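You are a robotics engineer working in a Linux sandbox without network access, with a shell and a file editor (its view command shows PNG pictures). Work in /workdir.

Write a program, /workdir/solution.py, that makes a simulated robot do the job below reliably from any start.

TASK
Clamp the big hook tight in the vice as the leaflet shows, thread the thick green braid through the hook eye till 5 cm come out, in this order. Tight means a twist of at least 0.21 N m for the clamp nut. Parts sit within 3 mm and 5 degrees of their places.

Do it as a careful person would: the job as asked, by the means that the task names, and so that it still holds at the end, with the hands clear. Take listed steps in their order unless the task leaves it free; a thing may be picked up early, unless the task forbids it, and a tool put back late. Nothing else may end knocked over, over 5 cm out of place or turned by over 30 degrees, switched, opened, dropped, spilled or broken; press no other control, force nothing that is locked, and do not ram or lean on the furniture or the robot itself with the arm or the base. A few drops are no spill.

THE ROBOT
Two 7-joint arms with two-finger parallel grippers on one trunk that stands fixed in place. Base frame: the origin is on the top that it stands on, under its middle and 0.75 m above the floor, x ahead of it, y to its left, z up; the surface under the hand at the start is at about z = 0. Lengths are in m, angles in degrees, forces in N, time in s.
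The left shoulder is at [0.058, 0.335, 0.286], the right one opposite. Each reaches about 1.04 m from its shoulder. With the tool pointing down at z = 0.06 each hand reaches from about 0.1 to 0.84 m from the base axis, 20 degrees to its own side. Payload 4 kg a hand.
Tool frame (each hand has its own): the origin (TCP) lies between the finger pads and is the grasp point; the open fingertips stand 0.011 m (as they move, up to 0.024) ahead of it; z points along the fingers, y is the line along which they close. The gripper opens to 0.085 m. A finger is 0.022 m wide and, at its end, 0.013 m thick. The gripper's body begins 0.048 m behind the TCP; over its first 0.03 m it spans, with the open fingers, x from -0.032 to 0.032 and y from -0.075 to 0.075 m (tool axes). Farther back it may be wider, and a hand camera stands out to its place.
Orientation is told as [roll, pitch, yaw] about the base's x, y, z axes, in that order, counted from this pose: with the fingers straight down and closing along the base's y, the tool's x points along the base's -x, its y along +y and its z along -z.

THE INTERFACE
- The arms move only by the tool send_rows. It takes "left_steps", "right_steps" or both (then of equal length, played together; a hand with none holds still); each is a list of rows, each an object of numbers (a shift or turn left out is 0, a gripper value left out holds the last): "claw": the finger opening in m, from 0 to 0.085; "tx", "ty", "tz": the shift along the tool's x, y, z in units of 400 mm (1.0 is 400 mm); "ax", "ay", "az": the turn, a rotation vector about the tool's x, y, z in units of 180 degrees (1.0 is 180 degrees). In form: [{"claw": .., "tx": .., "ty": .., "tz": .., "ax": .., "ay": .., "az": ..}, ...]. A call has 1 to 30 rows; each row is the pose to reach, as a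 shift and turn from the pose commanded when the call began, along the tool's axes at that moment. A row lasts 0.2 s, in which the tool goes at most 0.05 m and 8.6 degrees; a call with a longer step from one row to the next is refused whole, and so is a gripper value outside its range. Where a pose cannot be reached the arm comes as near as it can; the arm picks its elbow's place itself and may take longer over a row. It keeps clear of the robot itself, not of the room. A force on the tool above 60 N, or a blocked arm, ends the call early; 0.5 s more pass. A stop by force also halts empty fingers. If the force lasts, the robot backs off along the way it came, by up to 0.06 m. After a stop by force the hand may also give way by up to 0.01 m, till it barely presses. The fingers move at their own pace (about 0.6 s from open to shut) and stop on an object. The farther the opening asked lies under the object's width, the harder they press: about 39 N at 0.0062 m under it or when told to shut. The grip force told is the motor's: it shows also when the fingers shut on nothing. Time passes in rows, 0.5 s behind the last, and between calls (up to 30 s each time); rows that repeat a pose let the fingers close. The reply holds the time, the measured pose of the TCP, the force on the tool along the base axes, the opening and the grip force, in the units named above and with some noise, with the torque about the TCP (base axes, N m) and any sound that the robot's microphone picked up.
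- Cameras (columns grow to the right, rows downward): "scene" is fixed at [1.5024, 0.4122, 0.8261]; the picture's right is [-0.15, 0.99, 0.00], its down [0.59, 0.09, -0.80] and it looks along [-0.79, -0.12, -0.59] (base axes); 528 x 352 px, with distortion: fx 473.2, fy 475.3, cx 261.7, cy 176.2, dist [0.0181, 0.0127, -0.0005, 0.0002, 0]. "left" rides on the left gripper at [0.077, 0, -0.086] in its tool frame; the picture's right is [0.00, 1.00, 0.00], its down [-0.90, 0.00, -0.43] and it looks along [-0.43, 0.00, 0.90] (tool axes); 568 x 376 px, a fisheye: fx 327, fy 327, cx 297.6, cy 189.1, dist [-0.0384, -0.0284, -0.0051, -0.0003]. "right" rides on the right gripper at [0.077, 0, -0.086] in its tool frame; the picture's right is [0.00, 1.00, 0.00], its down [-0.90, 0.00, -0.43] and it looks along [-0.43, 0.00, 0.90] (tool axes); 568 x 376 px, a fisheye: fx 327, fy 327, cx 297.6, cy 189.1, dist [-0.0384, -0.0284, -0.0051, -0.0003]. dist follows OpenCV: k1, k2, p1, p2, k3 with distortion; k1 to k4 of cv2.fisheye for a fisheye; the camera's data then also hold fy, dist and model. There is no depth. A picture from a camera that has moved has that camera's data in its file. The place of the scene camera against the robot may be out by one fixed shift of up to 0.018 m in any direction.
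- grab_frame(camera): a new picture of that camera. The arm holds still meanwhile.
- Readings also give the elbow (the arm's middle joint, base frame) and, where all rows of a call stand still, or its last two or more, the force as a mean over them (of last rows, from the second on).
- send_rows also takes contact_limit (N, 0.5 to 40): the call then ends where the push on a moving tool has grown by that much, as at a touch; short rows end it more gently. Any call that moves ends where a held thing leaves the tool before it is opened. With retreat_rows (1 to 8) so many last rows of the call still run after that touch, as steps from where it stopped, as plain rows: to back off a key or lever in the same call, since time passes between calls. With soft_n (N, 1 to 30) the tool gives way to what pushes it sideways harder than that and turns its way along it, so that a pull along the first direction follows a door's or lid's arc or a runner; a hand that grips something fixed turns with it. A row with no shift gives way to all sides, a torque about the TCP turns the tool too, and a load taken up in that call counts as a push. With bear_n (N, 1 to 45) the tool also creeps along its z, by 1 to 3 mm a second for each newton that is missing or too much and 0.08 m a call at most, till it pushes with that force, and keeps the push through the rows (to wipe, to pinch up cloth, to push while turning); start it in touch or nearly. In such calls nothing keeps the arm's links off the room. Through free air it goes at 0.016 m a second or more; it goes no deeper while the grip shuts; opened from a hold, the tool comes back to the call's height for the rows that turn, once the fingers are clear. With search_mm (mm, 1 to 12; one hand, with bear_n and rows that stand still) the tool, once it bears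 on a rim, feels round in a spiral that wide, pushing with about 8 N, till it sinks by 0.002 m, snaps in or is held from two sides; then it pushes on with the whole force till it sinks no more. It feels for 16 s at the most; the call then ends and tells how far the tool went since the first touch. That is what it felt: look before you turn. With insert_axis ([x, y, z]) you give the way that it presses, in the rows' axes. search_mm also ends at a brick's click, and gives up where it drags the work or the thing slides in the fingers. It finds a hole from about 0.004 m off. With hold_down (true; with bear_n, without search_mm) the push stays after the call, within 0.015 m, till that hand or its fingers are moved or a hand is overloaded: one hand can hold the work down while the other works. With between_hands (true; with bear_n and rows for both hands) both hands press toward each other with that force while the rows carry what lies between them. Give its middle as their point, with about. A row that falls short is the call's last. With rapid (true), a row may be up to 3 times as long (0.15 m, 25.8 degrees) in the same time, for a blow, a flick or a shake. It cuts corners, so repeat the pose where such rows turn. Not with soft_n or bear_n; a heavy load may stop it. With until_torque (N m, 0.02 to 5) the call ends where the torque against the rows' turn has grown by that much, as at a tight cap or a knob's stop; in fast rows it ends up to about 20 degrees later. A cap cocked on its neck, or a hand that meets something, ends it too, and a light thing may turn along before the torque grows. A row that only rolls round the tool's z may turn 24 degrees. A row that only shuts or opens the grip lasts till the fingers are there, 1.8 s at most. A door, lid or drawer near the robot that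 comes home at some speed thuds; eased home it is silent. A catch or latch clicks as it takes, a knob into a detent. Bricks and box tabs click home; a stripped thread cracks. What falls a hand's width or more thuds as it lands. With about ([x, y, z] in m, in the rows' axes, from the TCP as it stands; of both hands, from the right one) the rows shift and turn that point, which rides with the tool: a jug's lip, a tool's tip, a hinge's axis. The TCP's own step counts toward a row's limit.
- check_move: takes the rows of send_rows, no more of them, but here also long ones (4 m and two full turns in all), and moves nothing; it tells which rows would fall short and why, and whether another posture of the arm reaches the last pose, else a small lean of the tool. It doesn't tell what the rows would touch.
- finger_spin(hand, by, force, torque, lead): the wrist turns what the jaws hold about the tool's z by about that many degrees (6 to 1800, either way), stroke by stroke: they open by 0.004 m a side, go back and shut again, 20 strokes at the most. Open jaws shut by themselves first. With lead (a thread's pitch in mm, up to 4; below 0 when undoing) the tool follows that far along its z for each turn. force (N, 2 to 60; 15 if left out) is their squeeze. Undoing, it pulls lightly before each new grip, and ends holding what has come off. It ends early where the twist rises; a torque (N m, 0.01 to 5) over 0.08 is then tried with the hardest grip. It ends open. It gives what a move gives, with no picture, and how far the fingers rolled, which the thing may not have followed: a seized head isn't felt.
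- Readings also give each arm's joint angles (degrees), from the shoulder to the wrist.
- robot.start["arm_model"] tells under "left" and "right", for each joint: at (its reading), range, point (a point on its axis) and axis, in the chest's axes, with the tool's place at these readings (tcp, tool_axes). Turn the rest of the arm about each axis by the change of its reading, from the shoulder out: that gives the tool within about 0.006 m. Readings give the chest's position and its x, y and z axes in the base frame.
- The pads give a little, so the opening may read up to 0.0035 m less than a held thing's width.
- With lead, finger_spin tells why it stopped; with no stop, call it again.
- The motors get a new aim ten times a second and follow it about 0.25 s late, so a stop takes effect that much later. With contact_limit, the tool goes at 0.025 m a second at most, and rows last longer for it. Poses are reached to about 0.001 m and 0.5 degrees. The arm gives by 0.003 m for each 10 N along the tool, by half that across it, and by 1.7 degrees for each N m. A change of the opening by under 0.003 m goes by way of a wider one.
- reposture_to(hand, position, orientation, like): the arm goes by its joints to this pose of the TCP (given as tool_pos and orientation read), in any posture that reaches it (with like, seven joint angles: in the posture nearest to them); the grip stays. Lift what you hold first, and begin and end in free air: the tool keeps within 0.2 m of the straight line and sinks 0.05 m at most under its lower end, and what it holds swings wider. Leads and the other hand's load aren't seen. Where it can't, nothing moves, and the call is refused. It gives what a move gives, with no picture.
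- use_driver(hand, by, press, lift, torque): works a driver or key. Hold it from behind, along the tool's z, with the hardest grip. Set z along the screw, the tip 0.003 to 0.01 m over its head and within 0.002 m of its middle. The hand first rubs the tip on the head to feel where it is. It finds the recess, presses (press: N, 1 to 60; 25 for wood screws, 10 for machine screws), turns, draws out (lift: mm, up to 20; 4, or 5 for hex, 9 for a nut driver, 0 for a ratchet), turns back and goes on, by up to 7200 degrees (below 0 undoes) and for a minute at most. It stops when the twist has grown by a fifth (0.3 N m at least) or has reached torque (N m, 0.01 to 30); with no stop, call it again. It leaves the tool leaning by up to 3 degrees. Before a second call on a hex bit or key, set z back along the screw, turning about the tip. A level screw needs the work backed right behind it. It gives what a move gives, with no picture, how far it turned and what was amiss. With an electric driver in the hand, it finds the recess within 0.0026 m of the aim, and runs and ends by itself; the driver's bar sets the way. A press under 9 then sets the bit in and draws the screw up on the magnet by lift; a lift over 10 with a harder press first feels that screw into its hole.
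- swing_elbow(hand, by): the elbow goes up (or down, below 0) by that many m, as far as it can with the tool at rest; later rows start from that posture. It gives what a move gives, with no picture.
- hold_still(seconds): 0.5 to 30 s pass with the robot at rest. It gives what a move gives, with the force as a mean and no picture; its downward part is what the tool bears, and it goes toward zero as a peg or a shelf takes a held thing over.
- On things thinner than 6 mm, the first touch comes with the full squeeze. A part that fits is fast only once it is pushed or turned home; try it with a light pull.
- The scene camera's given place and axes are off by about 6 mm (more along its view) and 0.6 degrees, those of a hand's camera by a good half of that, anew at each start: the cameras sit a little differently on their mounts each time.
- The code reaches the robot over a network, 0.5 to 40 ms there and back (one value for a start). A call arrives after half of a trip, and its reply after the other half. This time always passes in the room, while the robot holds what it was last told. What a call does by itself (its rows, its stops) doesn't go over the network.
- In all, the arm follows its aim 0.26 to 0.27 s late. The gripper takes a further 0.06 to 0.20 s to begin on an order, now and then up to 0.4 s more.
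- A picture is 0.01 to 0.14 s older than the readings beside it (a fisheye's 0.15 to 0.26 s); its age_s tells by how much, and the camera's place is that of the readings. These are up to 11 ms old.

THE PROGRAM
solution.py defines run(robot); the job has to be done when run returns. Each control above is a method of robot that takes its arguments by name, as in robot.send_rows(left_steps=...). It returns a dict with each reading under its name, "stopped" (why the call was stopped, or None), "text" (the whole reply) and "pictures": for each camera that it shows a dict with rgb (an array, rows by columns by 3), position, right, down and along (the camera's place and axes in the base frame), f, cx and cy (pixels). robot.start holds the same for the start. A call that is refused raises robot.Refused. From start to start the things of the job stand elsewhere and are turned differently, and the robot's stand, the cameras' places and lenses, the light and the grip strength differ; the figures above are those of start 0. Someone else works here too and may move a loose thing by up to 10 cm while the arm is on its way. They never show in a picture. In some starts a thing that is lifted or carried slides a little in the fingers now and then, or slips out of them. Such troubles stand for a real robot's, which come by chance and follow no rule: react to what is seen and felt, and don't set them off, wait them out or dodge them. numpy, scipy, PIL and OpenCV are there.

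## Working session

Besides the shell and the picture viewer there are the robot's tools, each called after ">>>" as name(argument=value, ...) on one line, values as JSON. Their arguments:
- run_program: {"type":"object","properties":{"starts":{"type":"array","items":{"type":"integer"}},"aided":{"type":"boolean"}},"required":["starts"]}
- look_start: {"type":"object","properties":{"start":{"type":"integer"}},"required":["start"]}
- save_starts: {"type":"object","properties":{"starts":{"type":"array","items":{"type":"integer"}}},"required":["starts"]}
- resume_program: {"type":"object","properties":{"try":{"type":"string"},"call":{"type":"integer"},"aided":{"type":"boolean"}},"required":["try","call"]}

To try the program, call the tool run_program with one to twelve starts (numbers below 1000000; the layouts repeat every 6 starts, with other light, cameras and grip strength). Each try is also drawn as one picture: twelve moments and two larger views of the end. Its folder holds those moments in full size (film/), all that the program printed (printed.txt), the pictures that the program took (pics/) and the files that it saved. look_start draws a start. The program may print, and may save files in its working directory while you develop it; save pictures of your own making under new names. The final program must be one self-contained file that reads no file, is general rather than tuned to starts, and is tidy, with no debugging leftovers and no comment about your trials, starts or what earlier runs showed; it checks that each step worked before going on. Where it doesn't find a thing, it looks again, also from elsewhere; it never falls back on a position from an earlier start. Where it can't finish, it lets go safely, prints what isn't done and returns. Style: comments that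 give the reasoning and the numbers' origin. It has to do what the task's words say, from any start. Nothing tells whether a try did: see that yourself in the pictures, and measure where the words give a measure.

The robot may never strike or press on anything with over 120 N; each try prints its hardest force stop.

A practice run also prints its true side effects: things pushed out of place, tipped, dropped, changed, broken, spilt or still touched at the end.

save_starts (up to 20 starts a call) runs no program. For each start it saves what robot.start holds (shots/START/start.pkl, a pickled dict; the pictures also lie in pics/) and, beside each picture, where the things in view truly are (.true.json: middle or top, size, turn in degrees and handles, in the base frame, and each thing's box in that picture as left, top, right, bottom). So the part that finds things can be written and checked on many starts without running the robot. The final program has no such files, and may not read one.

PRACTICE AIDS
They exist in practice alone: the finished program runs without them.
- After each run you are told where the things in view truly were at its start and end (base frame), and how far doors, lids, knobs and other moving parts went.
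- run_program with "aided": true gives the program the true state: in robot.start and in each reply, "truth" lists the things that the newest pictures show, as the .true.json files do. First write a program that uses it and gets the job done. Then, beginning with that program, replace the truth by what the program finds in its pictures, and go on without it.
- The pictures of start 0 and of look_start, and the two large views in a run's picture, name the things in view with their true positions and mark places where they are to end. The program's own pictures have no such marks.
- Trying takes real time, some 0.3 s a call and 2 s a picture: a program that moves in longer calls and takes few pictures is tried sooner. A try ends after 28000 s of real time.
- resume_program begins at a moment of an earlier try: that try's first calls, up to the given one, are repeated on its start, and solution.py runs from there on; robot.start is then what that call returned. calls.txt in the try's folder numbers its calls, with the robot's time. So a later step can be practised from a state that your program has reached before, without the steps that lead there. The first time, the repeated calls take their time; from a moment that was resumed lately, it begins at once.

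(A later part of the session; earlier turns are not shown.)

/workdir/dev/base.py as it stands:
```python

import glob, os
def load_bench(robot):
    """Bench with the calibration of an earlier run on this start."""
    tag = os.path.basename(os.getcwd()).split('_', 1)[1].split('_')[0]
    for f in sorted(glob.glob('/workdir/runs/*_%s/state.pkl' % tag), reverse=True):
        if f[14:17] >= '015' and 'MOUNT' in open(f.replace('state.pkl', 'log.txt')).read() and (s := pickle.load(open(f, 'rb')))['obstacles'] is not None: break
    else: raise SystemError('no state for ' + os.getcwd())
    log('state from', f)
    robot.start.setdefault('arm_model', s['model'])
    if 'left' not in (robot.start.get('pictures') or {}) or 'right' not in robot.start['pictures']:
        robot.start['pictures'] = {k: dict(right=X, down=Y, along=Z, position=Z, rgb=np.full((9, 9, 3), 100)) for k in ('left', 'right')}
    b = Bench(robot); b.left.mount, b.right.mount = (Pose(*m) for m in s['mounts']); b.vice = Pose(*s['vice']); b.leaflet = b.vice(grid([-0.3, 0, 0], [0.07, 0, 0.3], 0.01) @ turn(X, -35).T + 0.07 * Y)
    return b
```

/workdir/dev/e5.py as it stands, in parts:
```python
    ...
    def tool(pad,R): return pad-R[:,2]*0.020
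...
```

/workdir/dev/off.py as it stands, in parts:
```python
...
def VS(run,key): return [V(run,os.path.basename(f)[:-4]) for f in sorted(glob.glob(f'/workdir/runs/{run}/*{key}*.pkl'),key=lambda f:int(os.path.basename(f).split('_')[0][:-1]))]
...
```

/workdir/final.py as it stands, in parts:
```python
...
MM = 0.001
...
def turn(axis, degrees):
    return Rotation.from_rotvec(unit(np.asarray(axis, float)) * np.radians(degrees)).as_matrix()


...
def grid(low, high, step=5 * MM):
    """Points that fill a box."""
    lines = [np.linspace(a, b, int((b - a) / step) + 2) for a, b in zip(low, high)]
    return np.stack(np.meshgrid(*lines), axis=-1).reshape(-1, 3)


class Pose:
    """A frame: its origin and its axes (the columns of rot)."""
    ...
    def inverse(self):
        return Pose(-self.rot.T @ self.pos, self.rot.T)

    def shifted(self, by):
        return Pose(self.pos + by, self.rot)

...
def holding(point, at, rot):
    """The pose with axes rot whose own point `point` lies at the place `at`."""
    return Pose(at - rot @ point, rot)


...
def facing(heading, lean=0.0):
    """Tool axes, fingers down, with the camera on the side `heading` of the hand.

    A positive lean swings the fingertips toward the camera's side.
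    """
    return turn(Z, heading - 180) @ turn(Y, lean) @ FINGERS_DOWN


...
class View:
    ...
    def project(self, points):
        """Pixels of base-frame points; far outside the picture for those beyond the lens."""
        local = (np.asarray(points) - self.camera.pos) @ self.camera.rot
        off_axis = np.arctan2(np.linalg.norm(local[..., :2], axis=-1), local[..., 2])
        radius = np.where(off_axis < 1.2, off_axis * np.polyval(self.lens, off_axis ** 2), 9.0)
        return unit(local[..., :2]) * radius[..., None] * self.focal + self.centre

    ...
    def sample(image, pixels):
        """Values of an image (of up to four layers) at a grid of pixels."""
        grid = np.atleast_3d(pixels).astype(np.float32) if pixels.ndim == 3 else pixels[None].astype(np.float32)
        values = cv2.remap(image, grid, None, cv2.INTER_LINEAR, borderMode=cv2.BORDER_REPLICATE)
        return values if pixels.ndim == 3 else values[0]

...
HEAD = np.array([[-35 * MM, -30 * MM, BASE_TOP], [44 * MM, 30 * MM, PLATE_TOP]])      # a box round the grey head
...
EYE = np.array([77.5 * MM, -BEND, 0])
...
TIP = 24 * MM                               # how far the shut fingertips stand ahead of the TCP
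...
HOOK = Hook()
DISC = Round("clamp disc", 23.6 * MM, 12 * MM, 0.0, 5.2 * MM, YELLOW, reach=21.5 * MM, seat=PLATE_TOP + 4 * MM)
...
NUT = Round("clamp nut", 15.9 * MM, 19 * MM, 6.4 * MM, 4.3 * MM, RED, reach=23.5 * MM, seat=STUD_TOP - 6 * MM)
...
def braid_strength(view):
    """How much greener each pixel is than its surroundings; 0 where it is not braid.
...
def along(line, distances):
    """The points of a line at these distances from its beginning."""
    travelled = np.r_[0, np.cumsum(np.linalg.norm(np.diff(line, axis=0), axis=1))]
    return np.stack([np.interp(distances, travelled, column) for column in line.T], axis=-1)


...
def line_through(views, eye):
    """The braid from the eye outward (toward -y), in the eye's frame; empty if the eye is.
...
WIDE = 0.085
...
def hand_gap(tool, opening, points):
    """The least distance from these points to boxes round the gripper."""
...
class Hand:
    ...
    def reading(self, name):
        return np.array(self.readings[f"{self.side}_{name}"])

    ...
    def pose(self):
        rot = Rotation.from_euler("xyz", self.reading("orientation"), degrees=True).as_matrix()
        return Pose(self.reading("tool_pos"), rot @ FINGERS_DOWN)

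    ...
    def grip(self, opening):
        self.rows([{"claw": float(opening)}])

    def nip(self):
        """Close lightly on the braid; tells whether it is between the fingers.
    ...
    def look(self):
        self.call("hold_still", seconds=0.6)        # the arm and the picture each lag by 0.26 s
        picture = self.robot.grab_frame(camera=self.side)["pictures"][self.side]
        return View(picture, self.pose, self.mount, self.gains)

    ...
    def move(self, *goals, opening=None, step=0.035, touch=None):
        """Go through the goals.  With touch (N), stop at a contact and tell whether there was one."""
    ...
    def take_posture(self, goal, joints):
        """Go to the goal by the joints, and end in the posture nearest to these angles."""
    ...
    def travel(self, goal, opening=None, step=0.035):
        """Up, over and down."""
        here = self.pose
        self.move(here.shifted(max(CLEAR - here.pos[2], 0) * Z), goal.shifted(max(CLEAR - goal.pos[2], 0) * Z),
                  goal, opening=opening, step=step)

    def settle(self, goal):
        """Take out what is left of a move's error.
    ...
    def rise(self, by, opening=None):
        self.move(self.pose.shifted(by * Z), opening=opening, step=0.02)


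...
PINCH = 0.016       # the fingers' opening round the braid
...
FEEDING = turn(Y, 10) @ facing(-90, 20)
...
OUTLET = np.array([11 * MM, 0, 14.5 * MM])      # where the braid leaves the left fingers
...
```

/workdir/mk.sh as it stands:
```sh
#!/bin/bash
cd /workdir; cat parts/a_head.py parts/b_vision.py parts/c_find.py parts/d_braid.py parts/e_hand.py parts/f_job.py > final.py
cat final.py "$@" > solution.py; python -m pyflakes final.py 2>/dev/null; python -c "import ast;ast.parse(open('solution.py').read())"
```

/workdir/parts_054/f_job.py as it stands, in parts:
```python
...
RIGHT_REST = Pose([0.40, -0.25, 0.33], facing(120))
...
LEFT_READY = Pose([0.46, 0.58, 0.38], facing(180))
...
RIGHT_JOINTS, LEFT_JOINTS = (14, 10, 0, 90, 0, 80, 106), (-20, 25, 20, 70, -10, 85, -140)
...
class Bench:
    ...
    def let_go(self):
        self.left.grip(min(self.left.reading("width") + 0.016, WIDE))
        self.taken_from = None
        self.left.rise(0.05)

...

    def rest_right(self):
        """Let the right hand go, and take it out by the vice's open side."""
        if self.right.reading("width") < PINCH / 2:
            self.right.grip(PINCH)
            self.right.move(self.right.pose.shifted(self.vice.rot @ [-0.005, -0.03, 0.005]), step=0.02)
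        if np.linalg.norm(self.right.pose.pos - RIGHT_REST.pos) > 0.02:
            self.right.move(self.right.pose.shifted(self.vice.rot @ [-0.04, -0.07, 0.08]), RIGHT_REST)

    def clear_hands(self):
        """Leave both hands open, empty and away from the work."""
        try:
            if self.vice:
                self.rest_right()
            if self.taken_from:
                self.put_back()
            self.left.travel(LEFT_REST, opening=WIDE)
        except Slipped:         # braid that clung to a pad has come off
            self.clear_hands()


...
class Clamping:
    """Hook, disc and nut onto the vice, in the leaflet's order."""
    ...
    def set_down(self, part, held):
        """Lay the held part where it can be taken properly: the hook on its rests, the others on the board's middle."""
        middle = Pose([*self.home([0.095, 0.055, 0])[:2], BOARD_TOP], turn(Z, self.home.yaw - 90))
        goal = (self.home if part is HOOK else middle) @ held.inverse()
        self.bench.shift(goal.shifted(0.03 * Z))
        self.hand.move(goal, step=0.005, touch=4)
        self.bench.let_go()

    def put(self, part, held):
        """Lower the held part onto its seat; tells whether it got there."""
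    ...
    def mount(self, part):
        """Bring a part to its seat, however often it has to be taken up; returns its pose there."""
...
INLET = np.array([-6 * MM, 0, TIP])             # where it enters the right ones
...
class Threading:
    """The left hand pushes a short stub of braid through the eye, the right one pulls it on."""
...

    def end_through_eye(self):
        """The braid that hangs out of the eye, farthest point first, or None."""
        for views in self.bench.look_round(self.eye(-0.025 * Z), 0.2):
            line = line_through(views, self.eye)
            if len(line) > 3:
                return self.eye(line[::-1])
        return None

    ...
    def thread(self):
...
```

>>> run_program(starts=[128,129,131], aided=true)

```text
start 128: the program ran to its end; ended at 470 s after 367 calls; force stops 0; side effects: none; picture: runs/059_start128/film.png
truly, at the start (base frame, m): big hook middle [0.674, 0.281, 0.023], turned 45.0 degrees; clamp disc middle [0.755, 0.362, 0.015], turned 45.0 degrees; clamp nut middle [0.805, 0.412, 0.019], turned 45.0 degrees; thick green braid middle [0.64, 0.39, 0.012]; hook eye top [0.719, 0.299, 0.023], turned 45.0 degrees; rubber stamp middle [0.431, 0.629, 0.039], turned 135.0 degrees; lid middle [0.279, 0.633, 0.059], turned 45.0 degrees; batch card middle [0.527, 0.647, 0.0], turned 45.0 degrees; ink pad middle [0.453, 0.742, 0.008], turned 45.0 degrees; vice leaflet middle [0.241, 0.162, 0.133], turned 46.0 degrees; rig tub middle [0.279, 0.633, 0.03], turned 45.0 degrees; kitchen scale middle [0.417, 0.445, 0.009], turned 45.0 degrees; batch card middle [0.601, 0.566, 0.0], turned 49.0 degrees; kitchen scale tare button middle [0.517, 0.423, 0.019], slid to -0.0 (shut 0.0,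 open 0.002); ink pad lid middle [0.401, 0.794, 0.016], turned to 180.0 degrees (shut 0.0, open 180.0); tying vice middle [0.495, 0.177, 0.053], turned 45.0 degrees
truly, at the end (base frame, m): big hook middle [0.675, 0.281, 0.023], turned 44.0 degrees; clamp disc middle [0.757, 0.361, 0.015], turned 44.0 degrees; clamp nut middle [0.807, 0.41, 0.019], turned 44.0 degrees; thick green braid middle [0.639, 0.41, 0.01]; hook eye top [0.72, 0.299, 0.023], turned 44.0 degrees; kitchen scale tare button middle [0.517, 0.423, 0.019], slid to -0.0 (shut 0.0, open 0.002); vice parts board middle [0.69, 0.373, 0.011], turned 44.0 degrees; batch card middle [0.601, 0.566, 0.0], turned 49.0 degrees; kitchen scale middle [0.417, 0.445, 0.009], turned 45.0 degrees; batch card middle [0.527, 0.647, 0.0], turned 45.0 degrees; rubber stamp middle [0.431, 0.629, 0.039], turned 135.0 degrees; tying vice middle [0.495, 0.177, 0.053], turned 45.0 degrees; vice leaflet middle [0.241, 0.162, 0.133], turned 46.0 degrees; ink pad middle [0.453, 0.742, 0.008], turned 45.0 degrees; lid middle [0.279, 0.633, 0.059], turned 45.0 degrees; rig tub middle [0.279, 0.633, 0.03], turned 45.0 degrees
truly, parts that move: kitchen scale tare button slides from 0 (shut) to 2 (open) mm: -0 at the start, -0 to -0 on the way, -0 at the end; ink pad lid turns from 0 (shut) to 180 (open) degrees: 180 at the start, 180 to 180 on the way, 180 at the end
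0 05 lean 28 d 2.1 0.2/30.6 z 20.5 False
1 08 lean 23 d 2.3 0.0/33.4 z 19.3 False
2 11 lean 33 d 2.2 0.0/33.7 z 18.0 False
3 14 lean 33 d 2.0 0.0/33.5 z 16.7 False
4 17 lean 31 d 1.6 0.0/32.6 z 17.5 False
5 20 lean 35 d 1.6 0.1/33.1 z 11.4 False
6 35 lean 26 d 1.5 0.0/34.7 z 15.2 False
7 38 lean 35 d 2.2 0.0/32.7 z 12.2 False
8 53 lean 26 d 1.6 0.2/30.8 z 27.8 False
9 56 lean 30 d 1.8 0.0/33.0 z 9.5 False
10 59 lean 27 d 2.0 0.0/32.6 z 9.1 False
11 62 lean 34 d 2.5 0.0/33.0 z 9.8 False
12 65 lean 22 d 2.6 0.1/33.0 z 11.7 False
13 68 lean 34 d 1.7 0.0/30.7 z 10.4 False
14 71 lean 27 d 2.2 0.1/33.2 z 10.5 False
15 74 lean 24 d 1.7 0.3/32.9 z 6.5 False
16 77 lean 30 d 1.7 0.0/32.8 z 5.5 False
17 80 lean 34 d 1.5 0.0/33.2 z 9.9 False
18 83 lean 31 d 2.5 0.0/32.8 z 7.6 False
19 86 lean 31 d 2.8 0.1/33.5 z 7.4 False

start 129: the program ran to its end; ended at 143 s after 101 calls; force stops 0; side effects: none; picture: runs/059_start129/film.png
truly, at the start (base frame, m): big hook middle [0.659, 0.254, 0.023], turned 44.0 degrees; clamp disc middle [0.742, 0.334, 0.015], turned 44.0 degrees; clamp nut middle [0.792, 0.383, 0.019], turned 44.0 degrees; thick green braid middle [0.627, 0.364, 0.012]; hook eye top [0.704, 0.272, 0.023], turned 44.0 degrees; vice leaflet middle [0.222, 0.18, 0.133], turned 40.0 degrees; kitchen scale middle [0.417, 0.445, 0.009], turned 45.0 degrees; tying vice middle [0.495, 0.177, 0.053], turned 45.0 degrees; kitchen scale tare button middle [0.517, 0.424, 0.019], slid to -0.0 (shut 0.0, open 0.002); lid middle [0.279, 0.633, 0.059], turned 45.0 degrees; rubber stamp middle [0.431, 0.629, 0.039], turned 135.0 degrees; rig tub middle [0.279, 0.633, 0.03], turned 45.0 degrees; batch card middle [0.527, 0.647, 0.0], turned 45.0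 degrees; batch card middle [0.601, 0.566, 0.0], turned 49.0 degrees; hook box lid middle [0.124, 0.51, 0.029], turned to -0.0 degrees (shut 0.0, open 160.0); hook box middle [0.124, 0.51, 0.013], turned 69.0 degrees
truly, at the end (base frame, m): big hook middle [0.659, 0.254, 0.023], turned 44.0 degrees; clamp disc middle [0.742, 0.334, 0.015], turned 44.0 degrees; clamp nut middle [0.792, 0.383, 0.019], turned 44.0 degrees; thick green braid middle [0.632, 0.391, 0.01]; hook eye top [0.704, 0.272, 0.023], turned 44.0 degrees; batch card middle [0.601, 0.566, 0.0], turned 49.0 degrees; vice parts board middle [0.675, 0.346, 0.011], turned 44.0 degrees; kitchen scale tare button middle [0.517, 0.424, 0.019], slid to -0.0 (shut 0.0, open 0.002); batch card middle [0.527, 0.647, 0.0], turned 45.0 degrees; kitchen scale middle [0.417, 0.445, 0.009], turned 45.0 degrees; rubber stamp middle [0.431, 0.629, 0.039], turned 135.0 degrees; vice leaflet middle [0.222, 0.18, 0.133], turned 40.0 degrees; tying vice middle [0.495, 0.177, 0.053], turned 45.0 degrees; ink pad middle [0.453, 0.742, 0.008], turned 45.0 degrees; ink pad lid middle [0.4, 0.795, 0.016], turned to 180.0 degrees (shut 0.0, open 180.0); lid middle [0.279, 0.633, 0.059], turned 45.0 degrees
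truly, parts that move: kitchen scale tare button slides from 0 (shut) to 2 (open) mm: -0 at the start, -0 to -0 on the way, -0 at the end; hook box lid turns from 0 (shut) to 160 (open) degrees: -0 at the start, -0 to -0 on the way, -0 at the end; ink pad lid turns from 0 (shut) to 180 (open) degrees: 180 at the start, 180 to 180 on the way, 180 at the end
0 05 lean 25 d 2.7 0.2/22.6 z 19.7 False
1 08 lean 32 d 2.5 0.0/22.5 z 20.2 True
    wide 09 still
    touch 10 still
    shake 11 still
    roll 12 FREE
Traceback (most recent call last):
  File "solution.py", line 1655, in run
    try: _run(robot)
         ~~~~^^^^^^^
  File "solution.py", line 1703, in _run
    L.move(tool.shifted(0.012 * Z), opening=0.012, step=0.02); L.move(tool, step=0.005, touch=4)
    ~~~~~~^^^^^^^^^^^^^^^^^^^^^^^^^^^^^^^^^^^^^^^^^^^^^^^^^^^
  File "solution.py", line 891, in move
    raise Trouble(f"the {self.side} hand falls short")
<run_path>.Trouble: the left hand falls short

start 131: the program ran to its end; ended at 238 s after 182 calls; force stops 0; side effects: none; picture: runs/059_start131/film.png
truly, at the start (base frame, m): big hook middle [0.677, 0.264, 0.023], turned 43.0 degrees; clamp disc middle [0.761, 0.344, 0.015], turned 43.0 degrees; clamp nut middle [0.812, 0.392, 0.019], turned 43.0 degrees; thick green braid middle [0.646, 0.374, 0.012]; hook eye top [0.723, 0.281, 0.023], turned 43.0 degrees; vice leaflet middle [0.23, 0.176, 0.133], turned 48.0 degrees; kitchen scale middle [0.417, 0.445, 0.009], turned 45.0 degrees; kitchen scale tare button middle [0.517, 0.423, 0.019], slid to -0.0 (shut 0.0, open 0.002); tying vice middle [0.495, 0.177, 0.053], turned 45.0 degrees; rubber stamp middle [0.431, 0.629, 0.039], turned 135.0 degrees; lid middle [0.279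, 0.633, 0.059], turned 45.0 degrees; batch card middle [0.601, 0.566, 0.0], turned 49.0 degrees; rig tub middle [0.279, 0.633, 0.03], turned 45.0 degrees; batch card middle [0.527, 0.647, 0.0], turned 45.0 degrees; vice parts board middle [0.694, 0.356, 0.011], turned 43.0 degrees; ink pad middle [0.453, 0.742, 0.008], turned 45.0 degrees
truly, at the end (base frame, m): big hook middle [0.68, 0.28, 0.023], turned 46.0 degrees; clamp disc middle [0.76, 0.363, 0.015], turned 46.0 degrees; clamp nut middle [0.808, 0.414, 0.019], turned 46.0 degrees; thick green braid middle [0.66, 0.412, 0.01]; hook eye top [0.725, 0.3, 0.023], turned 46.0 degrees; vice parts board middle [0.692, 0.373, 0.011], turned 46.0 degrees; batch card middle [0.601, 0.566, 0.0], turned 49.0 degrees; kitchen scale tare button middle [0.517, 0.423, 0.019], slid to -0.0 (shut 0.0, open 0.002); batch card middle [0.527, 0.647, 0.0], turned 45.0 degrees; vice leaflet middle [0.23, 0.176, 0.133], turned 48.0 degrees; tying vice middle [0.495, 0.177, 0.053], turned 45.0 degrees; kitchen scale middle [0.417, 0.445, 0.009], turned 45.0 degrees; rubber stamp middle [0.431, 0.629, 0.039], turned 135.0 degrees; ink pad middle [0.453, 0.742, 0.008], turned 45.0 degrees
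truly, parts that move: kitchen scale tare button slides from 0 (shut) to 2 (open) mm: -0 at the start, -0 to -0 on the way, -0 at the end; ink pad lid turns from 0 (shut) to 180 (open) degrees: 180 at the start, 180 to 180 on the way, 180 at the end
0 05 lean 30 d 2.2 0.0/24.3 z 19.2 True
    wide 06 still
    touch 07 still
    shake 08 still
    roll 09 still
    tilt 10 FREE
1 25 lean 24 d 1.6 0.1/23.9 z 10.1 False
2 28 lean 35 d 2.7 0.2/24.2 z 11.2 False
3 31 lean 30 d 2.3 0.1/24.7 z 10.7 False
4 34 lean 33 d 2.5 0.0/24.1 z 11.1 False
5 37 lean 31 d 2.4 0.2/24.5 z 9.2 True
    wide 38 still
    touch 39 FREE
6 42 lean 24 d 2.3 0.0/24.0 z 9.4 False
Traceback (most recent call last):
  File "solution.py", line 1655, in run
    try: _run(robot)
         ~~~~^^^^^^^
  File "solution.py", line 1703, in _run
    L.move(tool.shifted(0.012 * Z), opening=0.012, step=0.02); L.move(tool, step=0.005, touch=4)
    ~~~~~~^^^^^^^^^^^^^^^^^^^^^^^^^^^^^^^^^^^^^^^^^^^^^^^^^^^
  File "solution.py", line 891, in move
    raise Trouble(f"the {self.side} hand falls short")
<run_path>.Trouble: the left hand falls short
```

```bash
cd /workdir && grep -n "^HEAD\|^EYE\|^TIP\|^BASE\|^PLATE_TOP\|^STUD_TOP\|^BOARD_TOP\|^REST_TOP" parts/*.py; cat > dev/t72.py <<'E'
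exec(open('/workdir/dev/off.py').read())
L=[]
for d in sorted(glob.glob('/workdir/runs/04[4-8]_*')):
    r=os.path.basename(d); vs=VS(r,'end_through_eye')[-3:]
    if len(vs)<3: continue
    eye=vs[0].eye; back=eye@Pose([0,0,0],turn(Z,180)); line=line_through(vs,back)*[-1,-1,1]
    if len(line)<12: print(r,'short',len(line)); continue
    q=along(line,np.array([6,10,15,20,30])*MM)*1e3; L.append(q)
L=np.array(L); print(len(L)); print('mean',L.mean(0)); print('min',L.min(0)); print('max',L.max(0))
vice=vs[0].vice; print('eye in vice',vice.inverse()(eye.pos)*1e3)
steel=eye(HOOK.body-EYE); obs=vice(np.vstack([grid(*HEAD)]+[p.seat(p.body) for p in (HOOK,DISC,NUT)]))
for name,rot in (('feed',FEEDING),('20/20',turn(Y,20)@facing(-90,20)),('20/30',turn(Y,20)@facing(-90,30))):
  for y,z in ((6,-4),(6,-8),(6,-12),(4,-12),(4,-16)):
    p=holding(OUTLET,eye(np.array([0,y,z])*MM),eye.rot@rot)
    print(name,y,z,'gap steel %.1f'%(min(hand_gap(p,o,steel) for o in (0,PINCH))*1e3),'all %.1f'%(min(hand_gap(p,o,obs) for o in (0,PINCH))*1e3),(p.inverse()(eye(L.mean(0)*MM))*1e3).round().astype(int).tolist())
E
python dev/t72.py
```

```text
parts/b_vision.py:178:BASE_MIDDLE, BASE_HALF, BASE_TOP = 35.3 * MM, np.array([75 * MM, 47.5 * MM]), 12 * MM
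parts/b_vision.py:179:PLATE_TOP, STUD_TOP = 76 * MM, 106 * MM
parts/b_vision.py:180:HEAD = np.array([[-35 * MM, -30 * MM, BASE_TOP], [44 * MM, 30 * MM, PLATE_TOP]])      # a box round the grey head
parts/b_vision.py:196:EYE = np.array([77.5 * MM, -BEND, 0])
parts/b_vision.py:197:EYE_RING, EYE_WIRE = 6.65 * MM, 1.65 * MM
parts/c_find.py:3:BOARD_TOP, REST_TOP = 9 * MM, 21 * MM       # the parts board, and the rests that stand on it
parts/c_find.py:4:TIP = 24 * MM                               # how far the shut fingertips stand ahead of the TCP
046_start243 short 0
047_start328 short 0
29
mean [[  1.14   2.59  -5.16]
 [  0.78   3.71  -8.5 ]
 [  2.77   5.38 -11.  ]
 [  6.3    7.38 -12.94]
 [ 10.08   9.99 -21.54]]
min [[  0.32   2.24  -5.52]
 [ -1.17   2.92  -9.16]
 [  0.86   4.48 -12.38]
 [  2.56   6.42 -16.3 ]
 [  5.38   7.89 -25.4 ]]
max [[  2.87   3.14  -4.44]
 [  5.17   4.86  -6.48]
 [  8.     8.01  -9.75]
 [  9.81   9.67 -10.73]
 [ 13.25  12.54 -18.68]]
eye in vice [ 76.06 -18.74  78.51]
feed 6 -4 gap steel 4.7 all 5.1 [[14, -1, 17], [12, -2, 19], [9, -4, 21], [7, -8, 21], [2, -13, 28]]
feed 6 -8 gap steel 6.1 all 6.4 [[15, -1, 13], [13, -1, 16], [11, -3, 17], [8, -7, 18], [3, -12, 24]]
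feed 6 -12 gap steel 7.4 all 3.0 [[17, 0, 9], [14, 0, 12], [12, -3, 13], [10, -6, 14], [5, -12, 20]]
feed 4 -12 gap steel 5.5 all 2.3 [[15, 0, 8], [12, 0, 11], [10, -3, 13], [8, -6, 13], [3, -12, 20]]
feed 4 -16 gap steel 6.9 all 0.0 [[16, 1, 5], [14, 1, 8], [12, -2, 9], [9, -6, 9], [4, -11, 16]]
20/20 6 -4 gap steel 4.4 all 4.7 [[14, -1, 16], [12, -2, 19], [10, -5, 20], [8, -9, 20], [3, -15, 25]]
20/20 6 -8 gap steel 5.9 all 6.1 [[15, 0, 13], [13, -1, 15], [11, -4, 16], [9, -8, 16], [4, -14, 22]]
20/20 6 -12 gap steel 7.2 all 7.3 [[17, 1, 9], [14, 0, 12], [12, -2, 13], [10, -6, 13], [5, -13, 18]]
20/20 4 -12 gap steel 5.3 all 5.8 [[15, 1, 9], [12, 0, 11], [10, -2, 12], [8, -6, 12], [3, -13, 18]]
20/20 4 -16 gap steel 6.6 all 7.0 [[16, 3, 5], [14, 2, 8], [12, -1, 9], [10, -5, 9], [5, -11, 14]]
20/30 6 -4 gap steel 3.4 all 3.6 [[14, -1, 17], [11, -2, 19], [9, -5, 20], [7, -9, 19], [1, -15, 24]]
20/30 6 -8 gap steel 5.6 all 5.7 [[15, 0, 14], [13, -1, 16], [11, -4, 16], [9, -8, 16], [3, -14, 21]]
20/30 6 -12 gap steel 7.5 all 5.8 [[17, 1, 10], [15, 0, 13], [12, -2, 13], [10, -6, 13], [5, -13, 17]]
20/30 4 -12 gap steel 5.8 all 6.0 [[16, 1, 9], [13, 0, 12], [11, -2, 12], [9, -6, 12], [3, -13, 16]]
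20/30 4 -16 gap steel 7.7 all 6.0 [[18, 3, 6], [15, 2, 8], [13, -1, 9], [11, -5, 8], [5, -11, 13]]
```

```bash
cd /workdir && python - <<'E'
import re
p='parts/f_job.py'; s=open(p).read()
old=s[s.index('    def rest_right(self):'):s.index('    def clear_hands')]
new='''    def open_right(self):
        """Let the right hand go, and back it 3 cm away from the vice."""
        if self.right.reading("width") < PINCH / 2:
            self.right.grip(PINCH)
            self.right.move(self.right.pose.shifted(self.vice.rot @ [-0.005, -0.03, 0.005]), step=0.02)

    def rest_right(self):
        """Take the right hand out by the vice's open side."""
        self.open_right()
        if np.linalg.norm(self.right.pose.pos - RIGHT_REST.pos) > 0.02:
            self.right.move(self.right.pose.shifted(self.vice.rot @ [-0.04, -0.07, 0.08]), RIGHT_REST)

'''
s=s.replace(old,new)
s=s.replace('''    def end_through_eye(self):''','''    def clings(self):
        """Whether the braid hangs at a pad of the right hand.  Wide open, these stand far from a free end."""
        self.right.grip(WIDE)
        view = self.right.look()
        near = grid([-11 * MM, 28 * MM, -10 * MM], [11 * MM, 42 * MM, 20 * MM], MM)
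        pixels = view.project(view.tool(np.vstack([near, near * [1, -1, 1]])))
        return bool(view.sample(braid_strength(view), pixels).any())

    def release(self):
        """Take both hands off the braid.

        Pinched at a pad's corner it may cling there, and the right hand would take it along.
        The left one then holds it back where it hangs down behind the eye.
        """
        hand = self.left
        self.bench.let_go()
        self.bench.open_right()
        if self.clings():
            print("The braid clings to a finger.")
            hold = holding(OUTLET, self.eye([4 * MM, 6 * MM, -8 * MM]), self.eye.rot @ FEEDING)
            away = hold @ Pose(-0.04 * Z)
            hand.travel(away, opening=1.5 * PINCH)
            hand.settle(away)
            hand.move(hold, step=0.005, touch=3)
            hand.nip()
            self.bench.rest_right()
            hand.grip(1.5 * PINCH)
            hand.move(away, step=0.02)
        self.bench.rest_right()

    def end_through_eye(self):''')
s=s.replace('''                    self.bench.let_go()
                    self.bench.rest_right()
                    end, unseen''','''                    self.release()
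                    end, unseen''')
open(p,'w').write(s)
E
cat > dev/x13.py <<'E'

_draw = Threading.draw
def draw(self, depth):
    """After the draw, squeeze hard and rock about the pad's corner, to make the braid cling."""
    _draw(self, depth); R = self.right; p = R.pose; corner = np.array([-11 * MM, 0, TIP])
    R.grip(0); print('squeeze %.1f/%.1f depth %.0f' % (R.reading('width') * 1e3, R.reading('grasp_force'), depth * 1e3))
    R.move(holding(corner, p(corner) + 0.006 * Z, p.rot @ turn(Y, 12)), p, step=0.003)
Threading.draw = draw
_clings = Threading.clings
def clings(self):
    r = _clings(self); print('clings', r); self.right.look(); return r
Threading.clings = clings
def _run(robot):
    b = load_bench(robot); c = Clamping(b)
    for hand, place, joints in ((b.right, RIGHT_REST, RIGHT_JOINTS), (b.left, LEFT_READY, LEFT_JOINTS)):
        hand.rise(max(0.38 - hand.pose.pos[2], 0)); hand.take_posture(place, joints)
    c.mount(HOOK); c.mount(DISC); b.seated.append(NUT)
    INLET[0] = -8 * MM
    Threading(b).thread(); print('done')
E
./mk.sh dev/hooks.py dev/base.py dev/x13.py
```

```text
(no output)
```

>>> run_program(starts=[128,129,130,131,132,133,134,135], aided=true)

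```text
start 128: the program ran to its end; ended at 259 s after 172 calls; force stops 0; side effects: none; picture: runs/060_start128/film.png
truly, at the start (base frame, m): big hook middle [0.674, 0.281, 0.023], turned 45.0 degrees; clamp disc middle [0.755, 0.362, 0.015], turned 45.0 degrees; clamp nut middle [0.805, 0.412, 0.019], turned 45.0 degrees; thick green braid middle [0.64, 0.39, 0.012]; hook eye top [0.719, 0.299, 0.023], turned 45.0 degrees; rubber stamp middle [0.431, 0.629, 0.039], turned 135.0 degrees; lid middle [0.279, 0.633, 0.059], turned 45.0 degrees; batch card middle [0.527, 0.647, 0.0], turned 45.0 degrees; ink pad middle [0.453, 0.742, 0.008], turned 45.0 degrees; vice leaflet middle [0.241, 0.162, 0.133], turned 46.0 degrees; rig tub middle [0.279, 0.633, 0.03], turned 45.0 degrees; kitchen scale middle [0.417, 0.445, 0.009], turned 45.0 degrees; batch card middle [0.601, 0.566, 0.0], turned 49.0 degrees; kitchen scale tare button middle [0.517, 0.423, 0.019], slid to -0.0 (shut 0.0, open 0.002); ink pad lid middle [0.401, 0.794, 0.016], turned to 180.0 degrees (shut 0.0, open 180.0); tying vice middle [0.495, 0.177, 0.053], turned 45.0 degrees
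truly, at the end (base frame, m): big hook middle [0.493, 0.175, 0.078], turned 45.0 degrees; clamp disc middle [0.471, 0.151, 0.086], turned 43.0 degrees; clamp nut middle [0.805, 0.412, 0.019], turned 45.0 degrees; thick green braid middle [0.569, 0.276, 0.023]; hook eye top [0.538, 0.193, 0.078], turned 45.0 degrees; tying vice middle [0.495, 0.177, 0.053], turned 45.0 degrees; vice parts board middle [0.688, 0.373, 0.011], turned 45.0 degrees; kitchen scale tare button middle [0.517, 0.423, 0.019], slid to -0.0 (shut 0.0, open 0.002); vice leaflet middle [0.241, 0.162, 0.133], turned 46.0 degrees; kitchen scale middle [0.417, 0.445, 0.009], turned 45.0 degrees; batch card middle [0.601, 0.566, 0.0], turned 49.0 degrees
truly, parts that move: kitchen scale tare button slides from 0 (shut) to 2 (open) mm: -0 at the start, -0 to -0 on the way, -0 at the end; ink pad lid turns from 0 (shut) to 180 (open) degrees: 180 at the start, 180 to 180 on the way, 180 at the end; hook box lid turns from 0 (shut) to 160 (open) degrees: -0 at the start, -0 to -0 on the way, -0 at the end
squeeze 1.7/2.1 depth 5
clings True
The braid clings to a finger.
done

start 129: the program ran to its end; ended at 274 s after 184 calls; force stops 0; side effects: none; picture: runs/060_start129/film.png
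truly, at the start (base frame, m): big hook middle [0.659, 0.254, 0.023], turned 44.0 degrees; clamp disc middle [0.742, 0.334, 0.015], turned 44.0 degrees; clamp nut middle [0.792, 0.383, 0.019], turned 44.0 degrees; thick green braid middle [0.627, 0.364, 0.012]; hook eye top [0.704, 0.272, 0.023], turned 44.0 degrees; vice leaflet middle [0.222, 0.18, 0.133], turned 40.0 degrees; kitchen scale middle [0.417, 0.445, 0.009], turned 45.0 degrees; tying vice middle [0.495, 0.177, 0.053], turned 45.0 degrees; kitchen scale tare button middle [0.517, 0.424, 0.019], slid to -0.0 (shut 0.0, open 0.002); lid middle [0.279, 0.633, 0.059], turned 45.0 degrees; rubber stamp middle [0.431, 0.629, 0.039], turned 135.0 degrees; rig tub middle [0.279, 0.633, 0.03], turned 45.0 degrees; batch card middle [0.527, 0.647, 0.0], turned 45.0 degrees; batch card middle [0.601, 0.566, 0.0], turned 49.0 degrees; hook box lid middle [0.124, 0.51, 0.029], turned to -0.0 degrees (shut 0.0, open 160.0); hook box middle [0.124, 0.51, 0.013], turned 69.0 degrees
truly, at the end (base frame, m): big hook middle [0.493, 0.175, 0.078], turned 45.0 degrees; clamp disc middle [0.47, 0.152, 0.086], turned 43.0 degrees; clamp nut middle [0.792, 0.383, 0.019], turned 44.0 degrees; thick green braid middle [0.566, 0.272, 0.023]; hook eye top [0.538, 0.193, 0.078], turned 45.0 degrees; tying vice middle [0.495, 0.177, 0.053], turned 45.0 degrees; vice parts board middle [0.675, 0.346, 0.011], turned 44.0 degrees; kitchen scale tare button middle [0.517, 0.424, 0.019], slid to -0.0 (shut 0.0, open 0.002); vice leaflet middle [0.222, 0.18, 0.133], turned 40.0 degrees; kitchen scale middle [0.417, 0.445, 0.009], turned 45.0 degrees; batch card middle [0.601, 0.566, 0.0], turned 49.0 degrees
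truly, parts that move: kitchen scale tare button slides from 0 (shut) to 2 (open) mm: -0 at the start, -0 to -0 on the way, -0 at the end; hook box lid turns from 0 (shut) to 160 (open) degrees: -0 at the start, -0 to -0 on the way, -0 at the end; ink pad lid turns from 0 (shut) to 180 (open) degrees: 180 at the start, 180 to 180 on the way, 180 at the end
squeeze 1.5/0.6 depth 7
clings True
The braid clings to a finger.
done

start 130: the program ran to its end; ended at 310 s after 214 calls; force stops 0; side effects: none; picture: runs/060_start130/film.png
truly, at the start (base frame, m): big hook middle [0.657, 0.269, 0.023], turned 41.0 degrees; clamp disc middle [0.745, 0.344, 0.015], turned 41.0 degrees; clamp nut middle [0.798, 0.39, 0.019], turned 41.0 degrees; thick green braid middle [0.632, 0.38, 0.012]; hook eye top [0.704, 0.284, 0.023], turned 41.0 degrees; vice leaflet middle [0.246, 0.169, 0.133], turned 48.0 degrees; lid middle [0.279, 0.633, 0.059], turned 45.0 degrees; rubber stamp middle [0.431, 0.629, 0.039], turned 135.0 degrees; tying vice middle [0.495, 0.177, 0.053], turned 45.0 degrees; kitchen scale middle [0.417, 0.445, 0.009], turned 45.0 degrees; kitchen scale tare button middle [0.517, 0.424, 0.019], slid to -0.0 (shut 0.0, open 0.002); rig tub middle [0.279, 0.633, 0.03], turned 45.0 degrees; batch card middle [0.527, 0.647, 0.0], turned 45.0 degrees; batch card middle [0.601, 0.566, 0.0], turned 49.0 degrees; ink pad middle [0.453, 0.742, 0.008], turned 45.0 degrees; hook box lid middle [0.124, 0.51, 0.029], turned to -0.0 degrees (shut 0.0, open 160.0)
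truly, at the end (base frame, m): big hook middle [0.493, 0.174, 0.078], turned 45.0 degrees; clamp disc middle [0.469, 0.152, 0.086], turned 35.0 degrees; clamp nut middle [0.798, 0.39, 0.019], turned 41.0 degrees; thick green braid middle [0.567, 0.276, 0.023]; hook eye top [0.538, 0.192, 0.078], turned 45.0 degrees; tying vice middle [0.495, 0.177, 0.053], turned 45.0 degrees; vice parts board middle [0.678, 0.36, 0.011], turned 41.0 degrees; vice leaflet middle [0.246, 0.169, 0.133], turned 48.0 degrees; kitchen scale middle [0.417, 0.445, 0.009], turned 45.0 degrees; batch card middle [0.601, 0.566, 0.0], turned 49.0 degrees
truly, parts that move: kitchen scale tare button slides from 0 (shut) to 2 (open) mm: -0 at the start, -0 to -0 on the way, -0 at the end; hook box lid turns from 0 (shut) to 160 (open) degrees: -0 at the start, -0 to -0 on the way, -0 at the end; ink pad lid turns from 0 (shut) to 180 (open) degrees: 180 at the start, 180 to 180 on the way, 180 at the end
squeeze 1.6/1.8 depth 6
clings True
The braid clings to a finger.
done

start 131: the program ran to its end; ended at 282 s after 190 calls; force stops 0; side effects: none; picture: runs/060_start131/film.png
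truly, at the start (base frame, m): big hook middle [0.677, 0.264, 0.023], turned 43.0 degrees; clamp disc middle [0.761, 0.344, 0.015], turned 43.0 degrees; clamp nut middle [0.812, 0.392, 0.019], turned 43.0 degrees; thick green braid middle [0.646, 0.374, 0.012]; hook eye top [0.723, 0.281, 0.023], turned 43.0 degrees; vice leaflet middle [0.23, 0.176, 0.133], turned 48.0 degrees; kitchen scale middle [0.417, 0.445, 0.009], turned 45.0 degrees; kitchen scale tare button middle [0.517, 0.423, 0.019], slid to -0.0 (shut 0.0, open 0.002); tying vice middle [0.495, 0.177, 0.053], turned 45.0 degrees; rubber stamp middle [0.431, 0.629, 0.039], turned 135.0 degrees; lid middle [0.279, 0.633, 0.059], turned 45.0 degrees; batch card middle [0.601, 0.566, 0.0], turned 49.0 degrees; rig tub middle [0.279, 0.633, 0.03], turned 45.0 degrees; batch card middle [0.527, 0.647, 0.0], turned 45.0 degrees; vice parts board middle [0.694, 0.356, 0.011], turned 43.0 degrees; ink pad middle [0.453, 0.742, 0.008], turned 45.0 degrees
truly, at the end (base frame, m): big hook middle [0.492, 0.174, 0.078], turned 45.0 degrees; clamp disc middle [0.471, 0.152, 0.086], turned 43.0 degrees; clamp nut middle [0.811, 0.391, 0.019], turned 43.0 degrees; thick green braid middle [0.572, 0.273, 0.023]; hook eye top [0.537, 0.193, 0.078], turned 45.0 degrees; tying vice middle [0.495, 0.177, 0.053], turned 45.0 degrees; vice parts board middle [0.693, 0.356, 0.011], turned 43.0 degrees; kitchen scale tare button middle [0.517, 0.423, 0.019], slid to -0.0 (shut 0.0, open 0.002); vice leaflet middle [0.23, 0.176, 0.133], turned 48.0 degrees; kitchen scale middle [0.417, 0.445, 0.009], turned 45.0 degrees; batch card middle [0.601, 0.566, 0.0], turned 49.0 degrees
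truly, parts that move: kitchen scale tare button slides from 0 (shut) to 2 (open) mm: -0 at the start, -0 to -0 on the way, -0 at the end; ink pad lid turns from 0 (shut) to 180 (open) degrees: 180 at the start, 180 to 180 on the way, 180 at the end
squeeze 1.9/1.4 depth 4
clings True
The braid clings to a finger.
done

start 132: the program ran to its end; ended at 369 s after 266 calls; force stops 0; side effects: none; picture: runs/060_start132/film.png
truly, at the start (base frame, m): big hook middle [0.658, 0.279, 0.023], turned 40.0 degrees; clamp disc middle [0.746, 0.354, 0.015], turned 40.0 degrees; clamp nut middle [0.8, 0.399, 0.019], turned 40.0 degrees; thick green braid middle [0.634, 0.391, 0.012]; hook eye top [0.705, 0.294, 0.023], turned 40.0 degrees; kitchen scale middle [0.417, 0.445, 0.009], turned 45.0 degrees; kitchen scale tare button middle [0.517, 0.423, 0.019], slid to -0.0 (shut 0.0, open 0.002); vice leaflet middle [0.24, 0.184, 0.133], turned 45.0 degrees; tying vice middle [0.495, 0.177, 0.053], turned 45.0 degrees; rubber stamp middle [0.431, 0.629, 0.039], turned 135.0 degrees; lid middle [0.279, 0.633, 0.059], turned 45.0 degrees; rig tub middle [0.279, 0.633, 0.03], turned 45.0 degrees; batch card middle [0.601, 0.566, 0.0], turned 49.0 degrees; batch card middle [0.527, 0.647, 0.0], turned 45.0 degrees; vice parts board middle [0.68, 0.37, 0.011], turned 40.0 degrees; hook box lid middle [0.124, 0.51, 0.029], turned to -0.0 degrees (shut 0.0, open 160.0)
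truly, at the end (base frame, m): big hook middle [0.493, 0.174, 0.078], turned 46.0 degrees; clamp disc middle [0.471, 0.152, 0.086], turned 49.0 degrees; clamp nut middle [0.8, 0.399, 0.019], turned 40.0 degrees; thick green braid middle [0.569, 0.277, 0.022]; hook eye top [0.538, 0.193, 0.078], turned 46.0 degrees; tying vice middle [0.495, 0.177, 0.053], turned 45.0 degrees; vice parts board middle [0.68, 0.37, 0.011], turned 40.0 degrees; kitchen scale tare button middle [0.517, 0.423, 0.019], slid to -0.0 (shut 0.0, open 0.002); vice leaflet middle [0.24, 0.184, 0.133], turned 45.0 degrees; kitchen scale middle [0.417, 0.445, 0.009], turned 45.0 degrees; batch card middle [0.601, 0.566, 0.0], turned 49.0 degrees
truly, parts that move: kitchen scale tare button slides from 0 (shut) to 2 (open) mm: -0 at the start, -0 to -0 on the way, -0 at the end; hook box lid turns from 0 (shut) to 160 (open) degrees: -0 at the start, -0 to -0 on the way, -0 at the end; ink pad lid turns from 0 (shut) to 180 (open) degrees: 180 at the start, 180 to 180 on the way, 180 at the end
The clamp disc slipped out of the fingers.
squeeze 1.8/1.6 depth 4
clings True
The braid clings to a finger.
done

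start 133: the program ran to its end; ended at 261 s after 174 calls; force stops 0; side effects: none; picture: runs/060_start133/film.png
truly, at the start (base frame, m): big hook middle [0.67, 0.288, 0.023], turned 44.0 degrees; clamp disc middle [0.752, 0.368, 0.015], turned 44.0 degrees; clamp nut middle [0.803, 0.417, 0.019], turned 44.0 degrees; thick green braid middle [0.637, 0.397, 0.012]; hook eye top [0.715, 0.305, 0.023], turned 44.0 degrees; kitchen scale middle [0.417, 0.445, 0.009], turned 45.0 degrees; kitchen scale tare button middle [0.517, 0.423, 0.019], slid to -0.0 (shut 0.0, open 0.002); vice leaflet middle [0.227, 0.182, 0.133], turned 38.0 degrees; rubber stamp middle [0.431, 0.629, 0.039], turned 135.0 degrees; tying vice middle [0.495, 0.177, 0.053], turned 45.0 degrees; lid middle [0.279, 0.633, 0.059], turned 45.0 degrees; rig tub middle [0.279, 0.633, 0.03], turned 45.0 degrees; batch card middle [0.601, 0.566, 0.0], turned 49.0 degrees; batch card middle [0.527, 0.647, 0.0], turned 45.0 degrees; vice parts board middle [0.685, 0.38, 0.011], turned 44.0 degrees; ink pad middle [0.453, 0.742, 0.008], turned 45.0 degrees
truly, at the end (base frame, m): big hook middle [0.493, 0.174, 0.078], turned 44.0 degrees; clamp disc middle [0.47, 0.152, 0.086], turned 38.0 degrees; clamp nut middle [0.802, 0.417, 0.019], turned 44.0 degrees; thick green braid middle [0.567, 0.276, 0.022]; hook eye top [0.539, 0.192, 0.078], turned 44.0 degrees; tying vice middle [0.495, 0.177, 0.053], turned 45.0 degrees; vice parts board middle [0.685, 0.38, 0.011], turned 44.0 degrees; kitchen scale tare button middle [0.517, 0.423, 0.019], slid to -0.0 (shut 0.0, open 0.002); vice leaflet middle [0.227, 0.182, 0.133], turned 38.0 degrees; kitchen scale middle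 [0.417, 0.445, 0.009], turned 45.0 degrees; batch card middle [0.601, 0.566, 0.0], turned 49.0 degrees
truly, parts that move: kitchen scale tare button slides from 0 (shut) to 2 (open) mm: -0 at the start, -0 to -0 on the way, -0 at the end; hook box lid turns from 0 (shut) to 160 (open) degrees: -0 at the start, -0 to -0 on the way, -0 at the end; ink pad lid turns from 0 (shut) to 180 (open) degrees: 180 at the start, 180 to 180 on the way, 180 at the end
squeeze 1.5/1.9 depth 4
clings True
The braid clings to a finger.
done

start 134: the program ran to its end; ended at 257 s after 173 calls; force stops 0; side effects: none; picture: runs/060_start134/film.png
truly, at the start (base frame, m): big hook middle [0.674, 0.281, 0.023], turned 45.0 degrees; clamp disc middle [0.755, 0.362, 0.015], turned 45.0 degrees; clamp nut middle [0.805, 0.412, 0.019], turned 45.0 degrees; thick green braid middle [0.64, 0.39, 0.012]; hook eye top [0.719, 0.299, 0.023], turned 45.0 degrees; vice leaflet middle [0.241, 0.162, 0.133], turned 46.0 degrees; kitchen scale middle [0.417, 0.445, 0.009], turned 45.0 degrees; rubber stamp middle [0.431, 0.629, 0.039], turned 135.0 degrees; lid middle [0.279, 0.633, 0.059], turned 45.0 degrees; kitchen scale tare button middle [0.517, 0.423, 0.019], slid to -0.0 (shut 0.0, open 0.002); tying vice middle [0.495, 0.177, 0.053], turned 45.0 degrees; batch card middle [0.527, 0.647, 0.0], turned 45.0 degrees; batch card middle [0.601, 0.566, 0.0], turned 49.0 degrees; ink pad middle [0.453, 0.742, 0.008], turned 45.0 degrees; hook box lid middle [0.124, 0.51, 0.029], turned to -0.0 degrees (shut 0.0, open 160.0); ink pad lid middle [0.401, 0.794, 0.016], turned to 180.0 degrees (shut 0.0, open 180.0)
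truly, at the end (base frame, m): big hook middle [0.492, 0.174, 0.078], turned 45.0 degrees; clamp disc middle [0.471, 0.152, 0.086], turned 42.0 degrees; clamp nut middle [0.805, 0.412, 0.019], turned 45.0 degrees; thick green braid middle [0.569, 0.277, 0.023]; hook eye top [0.537, 0.192, 0.078], turned 45.0 degrees; tying vice middle [0.495, 0.177, 0.053], turned 45.0 degrees; vice parts board middle [0.688, 0.373, 0.011], turned 45.0 degrees; kitchen scale tare button middle [0.517, 0.423, 0.019], slid to -0.0 (shut 0.0, open 0.002); vice leaflet middle [0.241, 0.162, 0.133], turned 46.0 degrees; kitchen scale middle [0.417, 0.445, 0.009], turned 45.0 degrees; batch card middle [0.601, 0.566, 0.0], turned 49.0 degrees
truly, parts that move: kitchen scale tare button slides from 0 (shut) to 2 (open) mm: -0 at the start, -0 to -0 on the way, -0 at the end; hook box lid turns from 0 (shut) to 160 (open) degrees: -0 at the start, -0 to -0 on the way, -0 at the end; ink pad lid turns from 0 (shut) to 180 (open) degrees: 180 at the start, 180 to 180 on the way, 180 at the end
squeeze 1.1/2.4 depth 5
clings True
The braid clings to a finger.
done

start 135: the program ran to its end; ended at 255 s after 172 calls; force stops 0; side effects: none; picture: runs/060_start135/film.png
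truly, at the start (base frame, m): big hook middle [0.659, 0.254, 0.023], turned 44.0 degrees; clamp disc middle [0.742, 0.334, 0.015], turned 44.0 degrees; clamp nut middle [0.792, 0.383, 0.019], turned 44.0 degrees; thick green braid middle [0.627, 0.364, 0.012]; hook eye top [0.704, 0.272, 0.023], turned 44.0 degrees; rubber stamp middle [0.431, 0.629, 0.039], turned 135.0 degrees; lid middle [0.279, 0.633, 0.059], turned 45.0 degrees; kitchen scale middle [0.417, 0.445, 0.009], turned 45.0 degrees; kitchen scale tare button middle [0.517, 0.423, 0.019], slid to -0.0 (shut 0.0, open 0.002); batch card middle [0.527, 0.647, 0.0], turned 45.0 degrees; vice leaflet middle [0.222, 0.18, 0.133], turned 40.0 degrees; batch card middle [0.601, 0.566, 0.0], turned 49.0 degrees; ink pad middle [0.453, 0.742, 0.008], turned 45.0 degrees; tying vice middle [0.495, 0.177, 0.053], turned 45.0 degrees; ink pad lid middle [0.401, 0.794, 0.016], turned to 180.0 degrees (shut 0.0, open 180.0); hook box lid middle [0.124, 0.51, 0.029], turned to -0.0 degrees (shut 0.0, open 160.0)
truly, at the end (base frame, m): big hook middle [0.493, 0.174, 0.078], turned 44.0 degrees; clamp disc middle [0.47, 0.152, 0.086], turned 44.0 degrees; clamp nut middle [0.792, 0.383, 0.019], turned 44.0 degrees; thick green braid middle [0.566, 0.272, 0.023]; hook eye top [0.539, 0.192, 0.078], turned 44.0 degrees; tying vice middle [0.495, 0.177, 0.053], turned 45.0 degrees; vice parts board middle [0.675, 0.346, 0.011], turned 44.0 degrees; vice leaflet middle [0.222, 0.18, 0.133], turned 40.0 degrees; kitchen scale middle [0.417, 0.445, 0.009], turned 45.0 degrees; batch card middle [0.601, 0.566, 0.0], turned 49.0 degrees
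truly, parts that move: kitchen scale tare button slides from 0 (shut) to 2 (open) mm: -0 at the start, -0 to -0 on the way, -0 at the end; ink pad lid turns from 0 (shut) to 180 (open) degrees: 180 at the start, 180 to 180 on the way, 180 at the end; hook box lid turns from 0 (shut) to 160 (open) degrees: -0 at the start, -0 to -0 on the way, -0 at the end
squeeze 1.2/2.6 depth 7
clings True
The braid clings to a finger.
done
```

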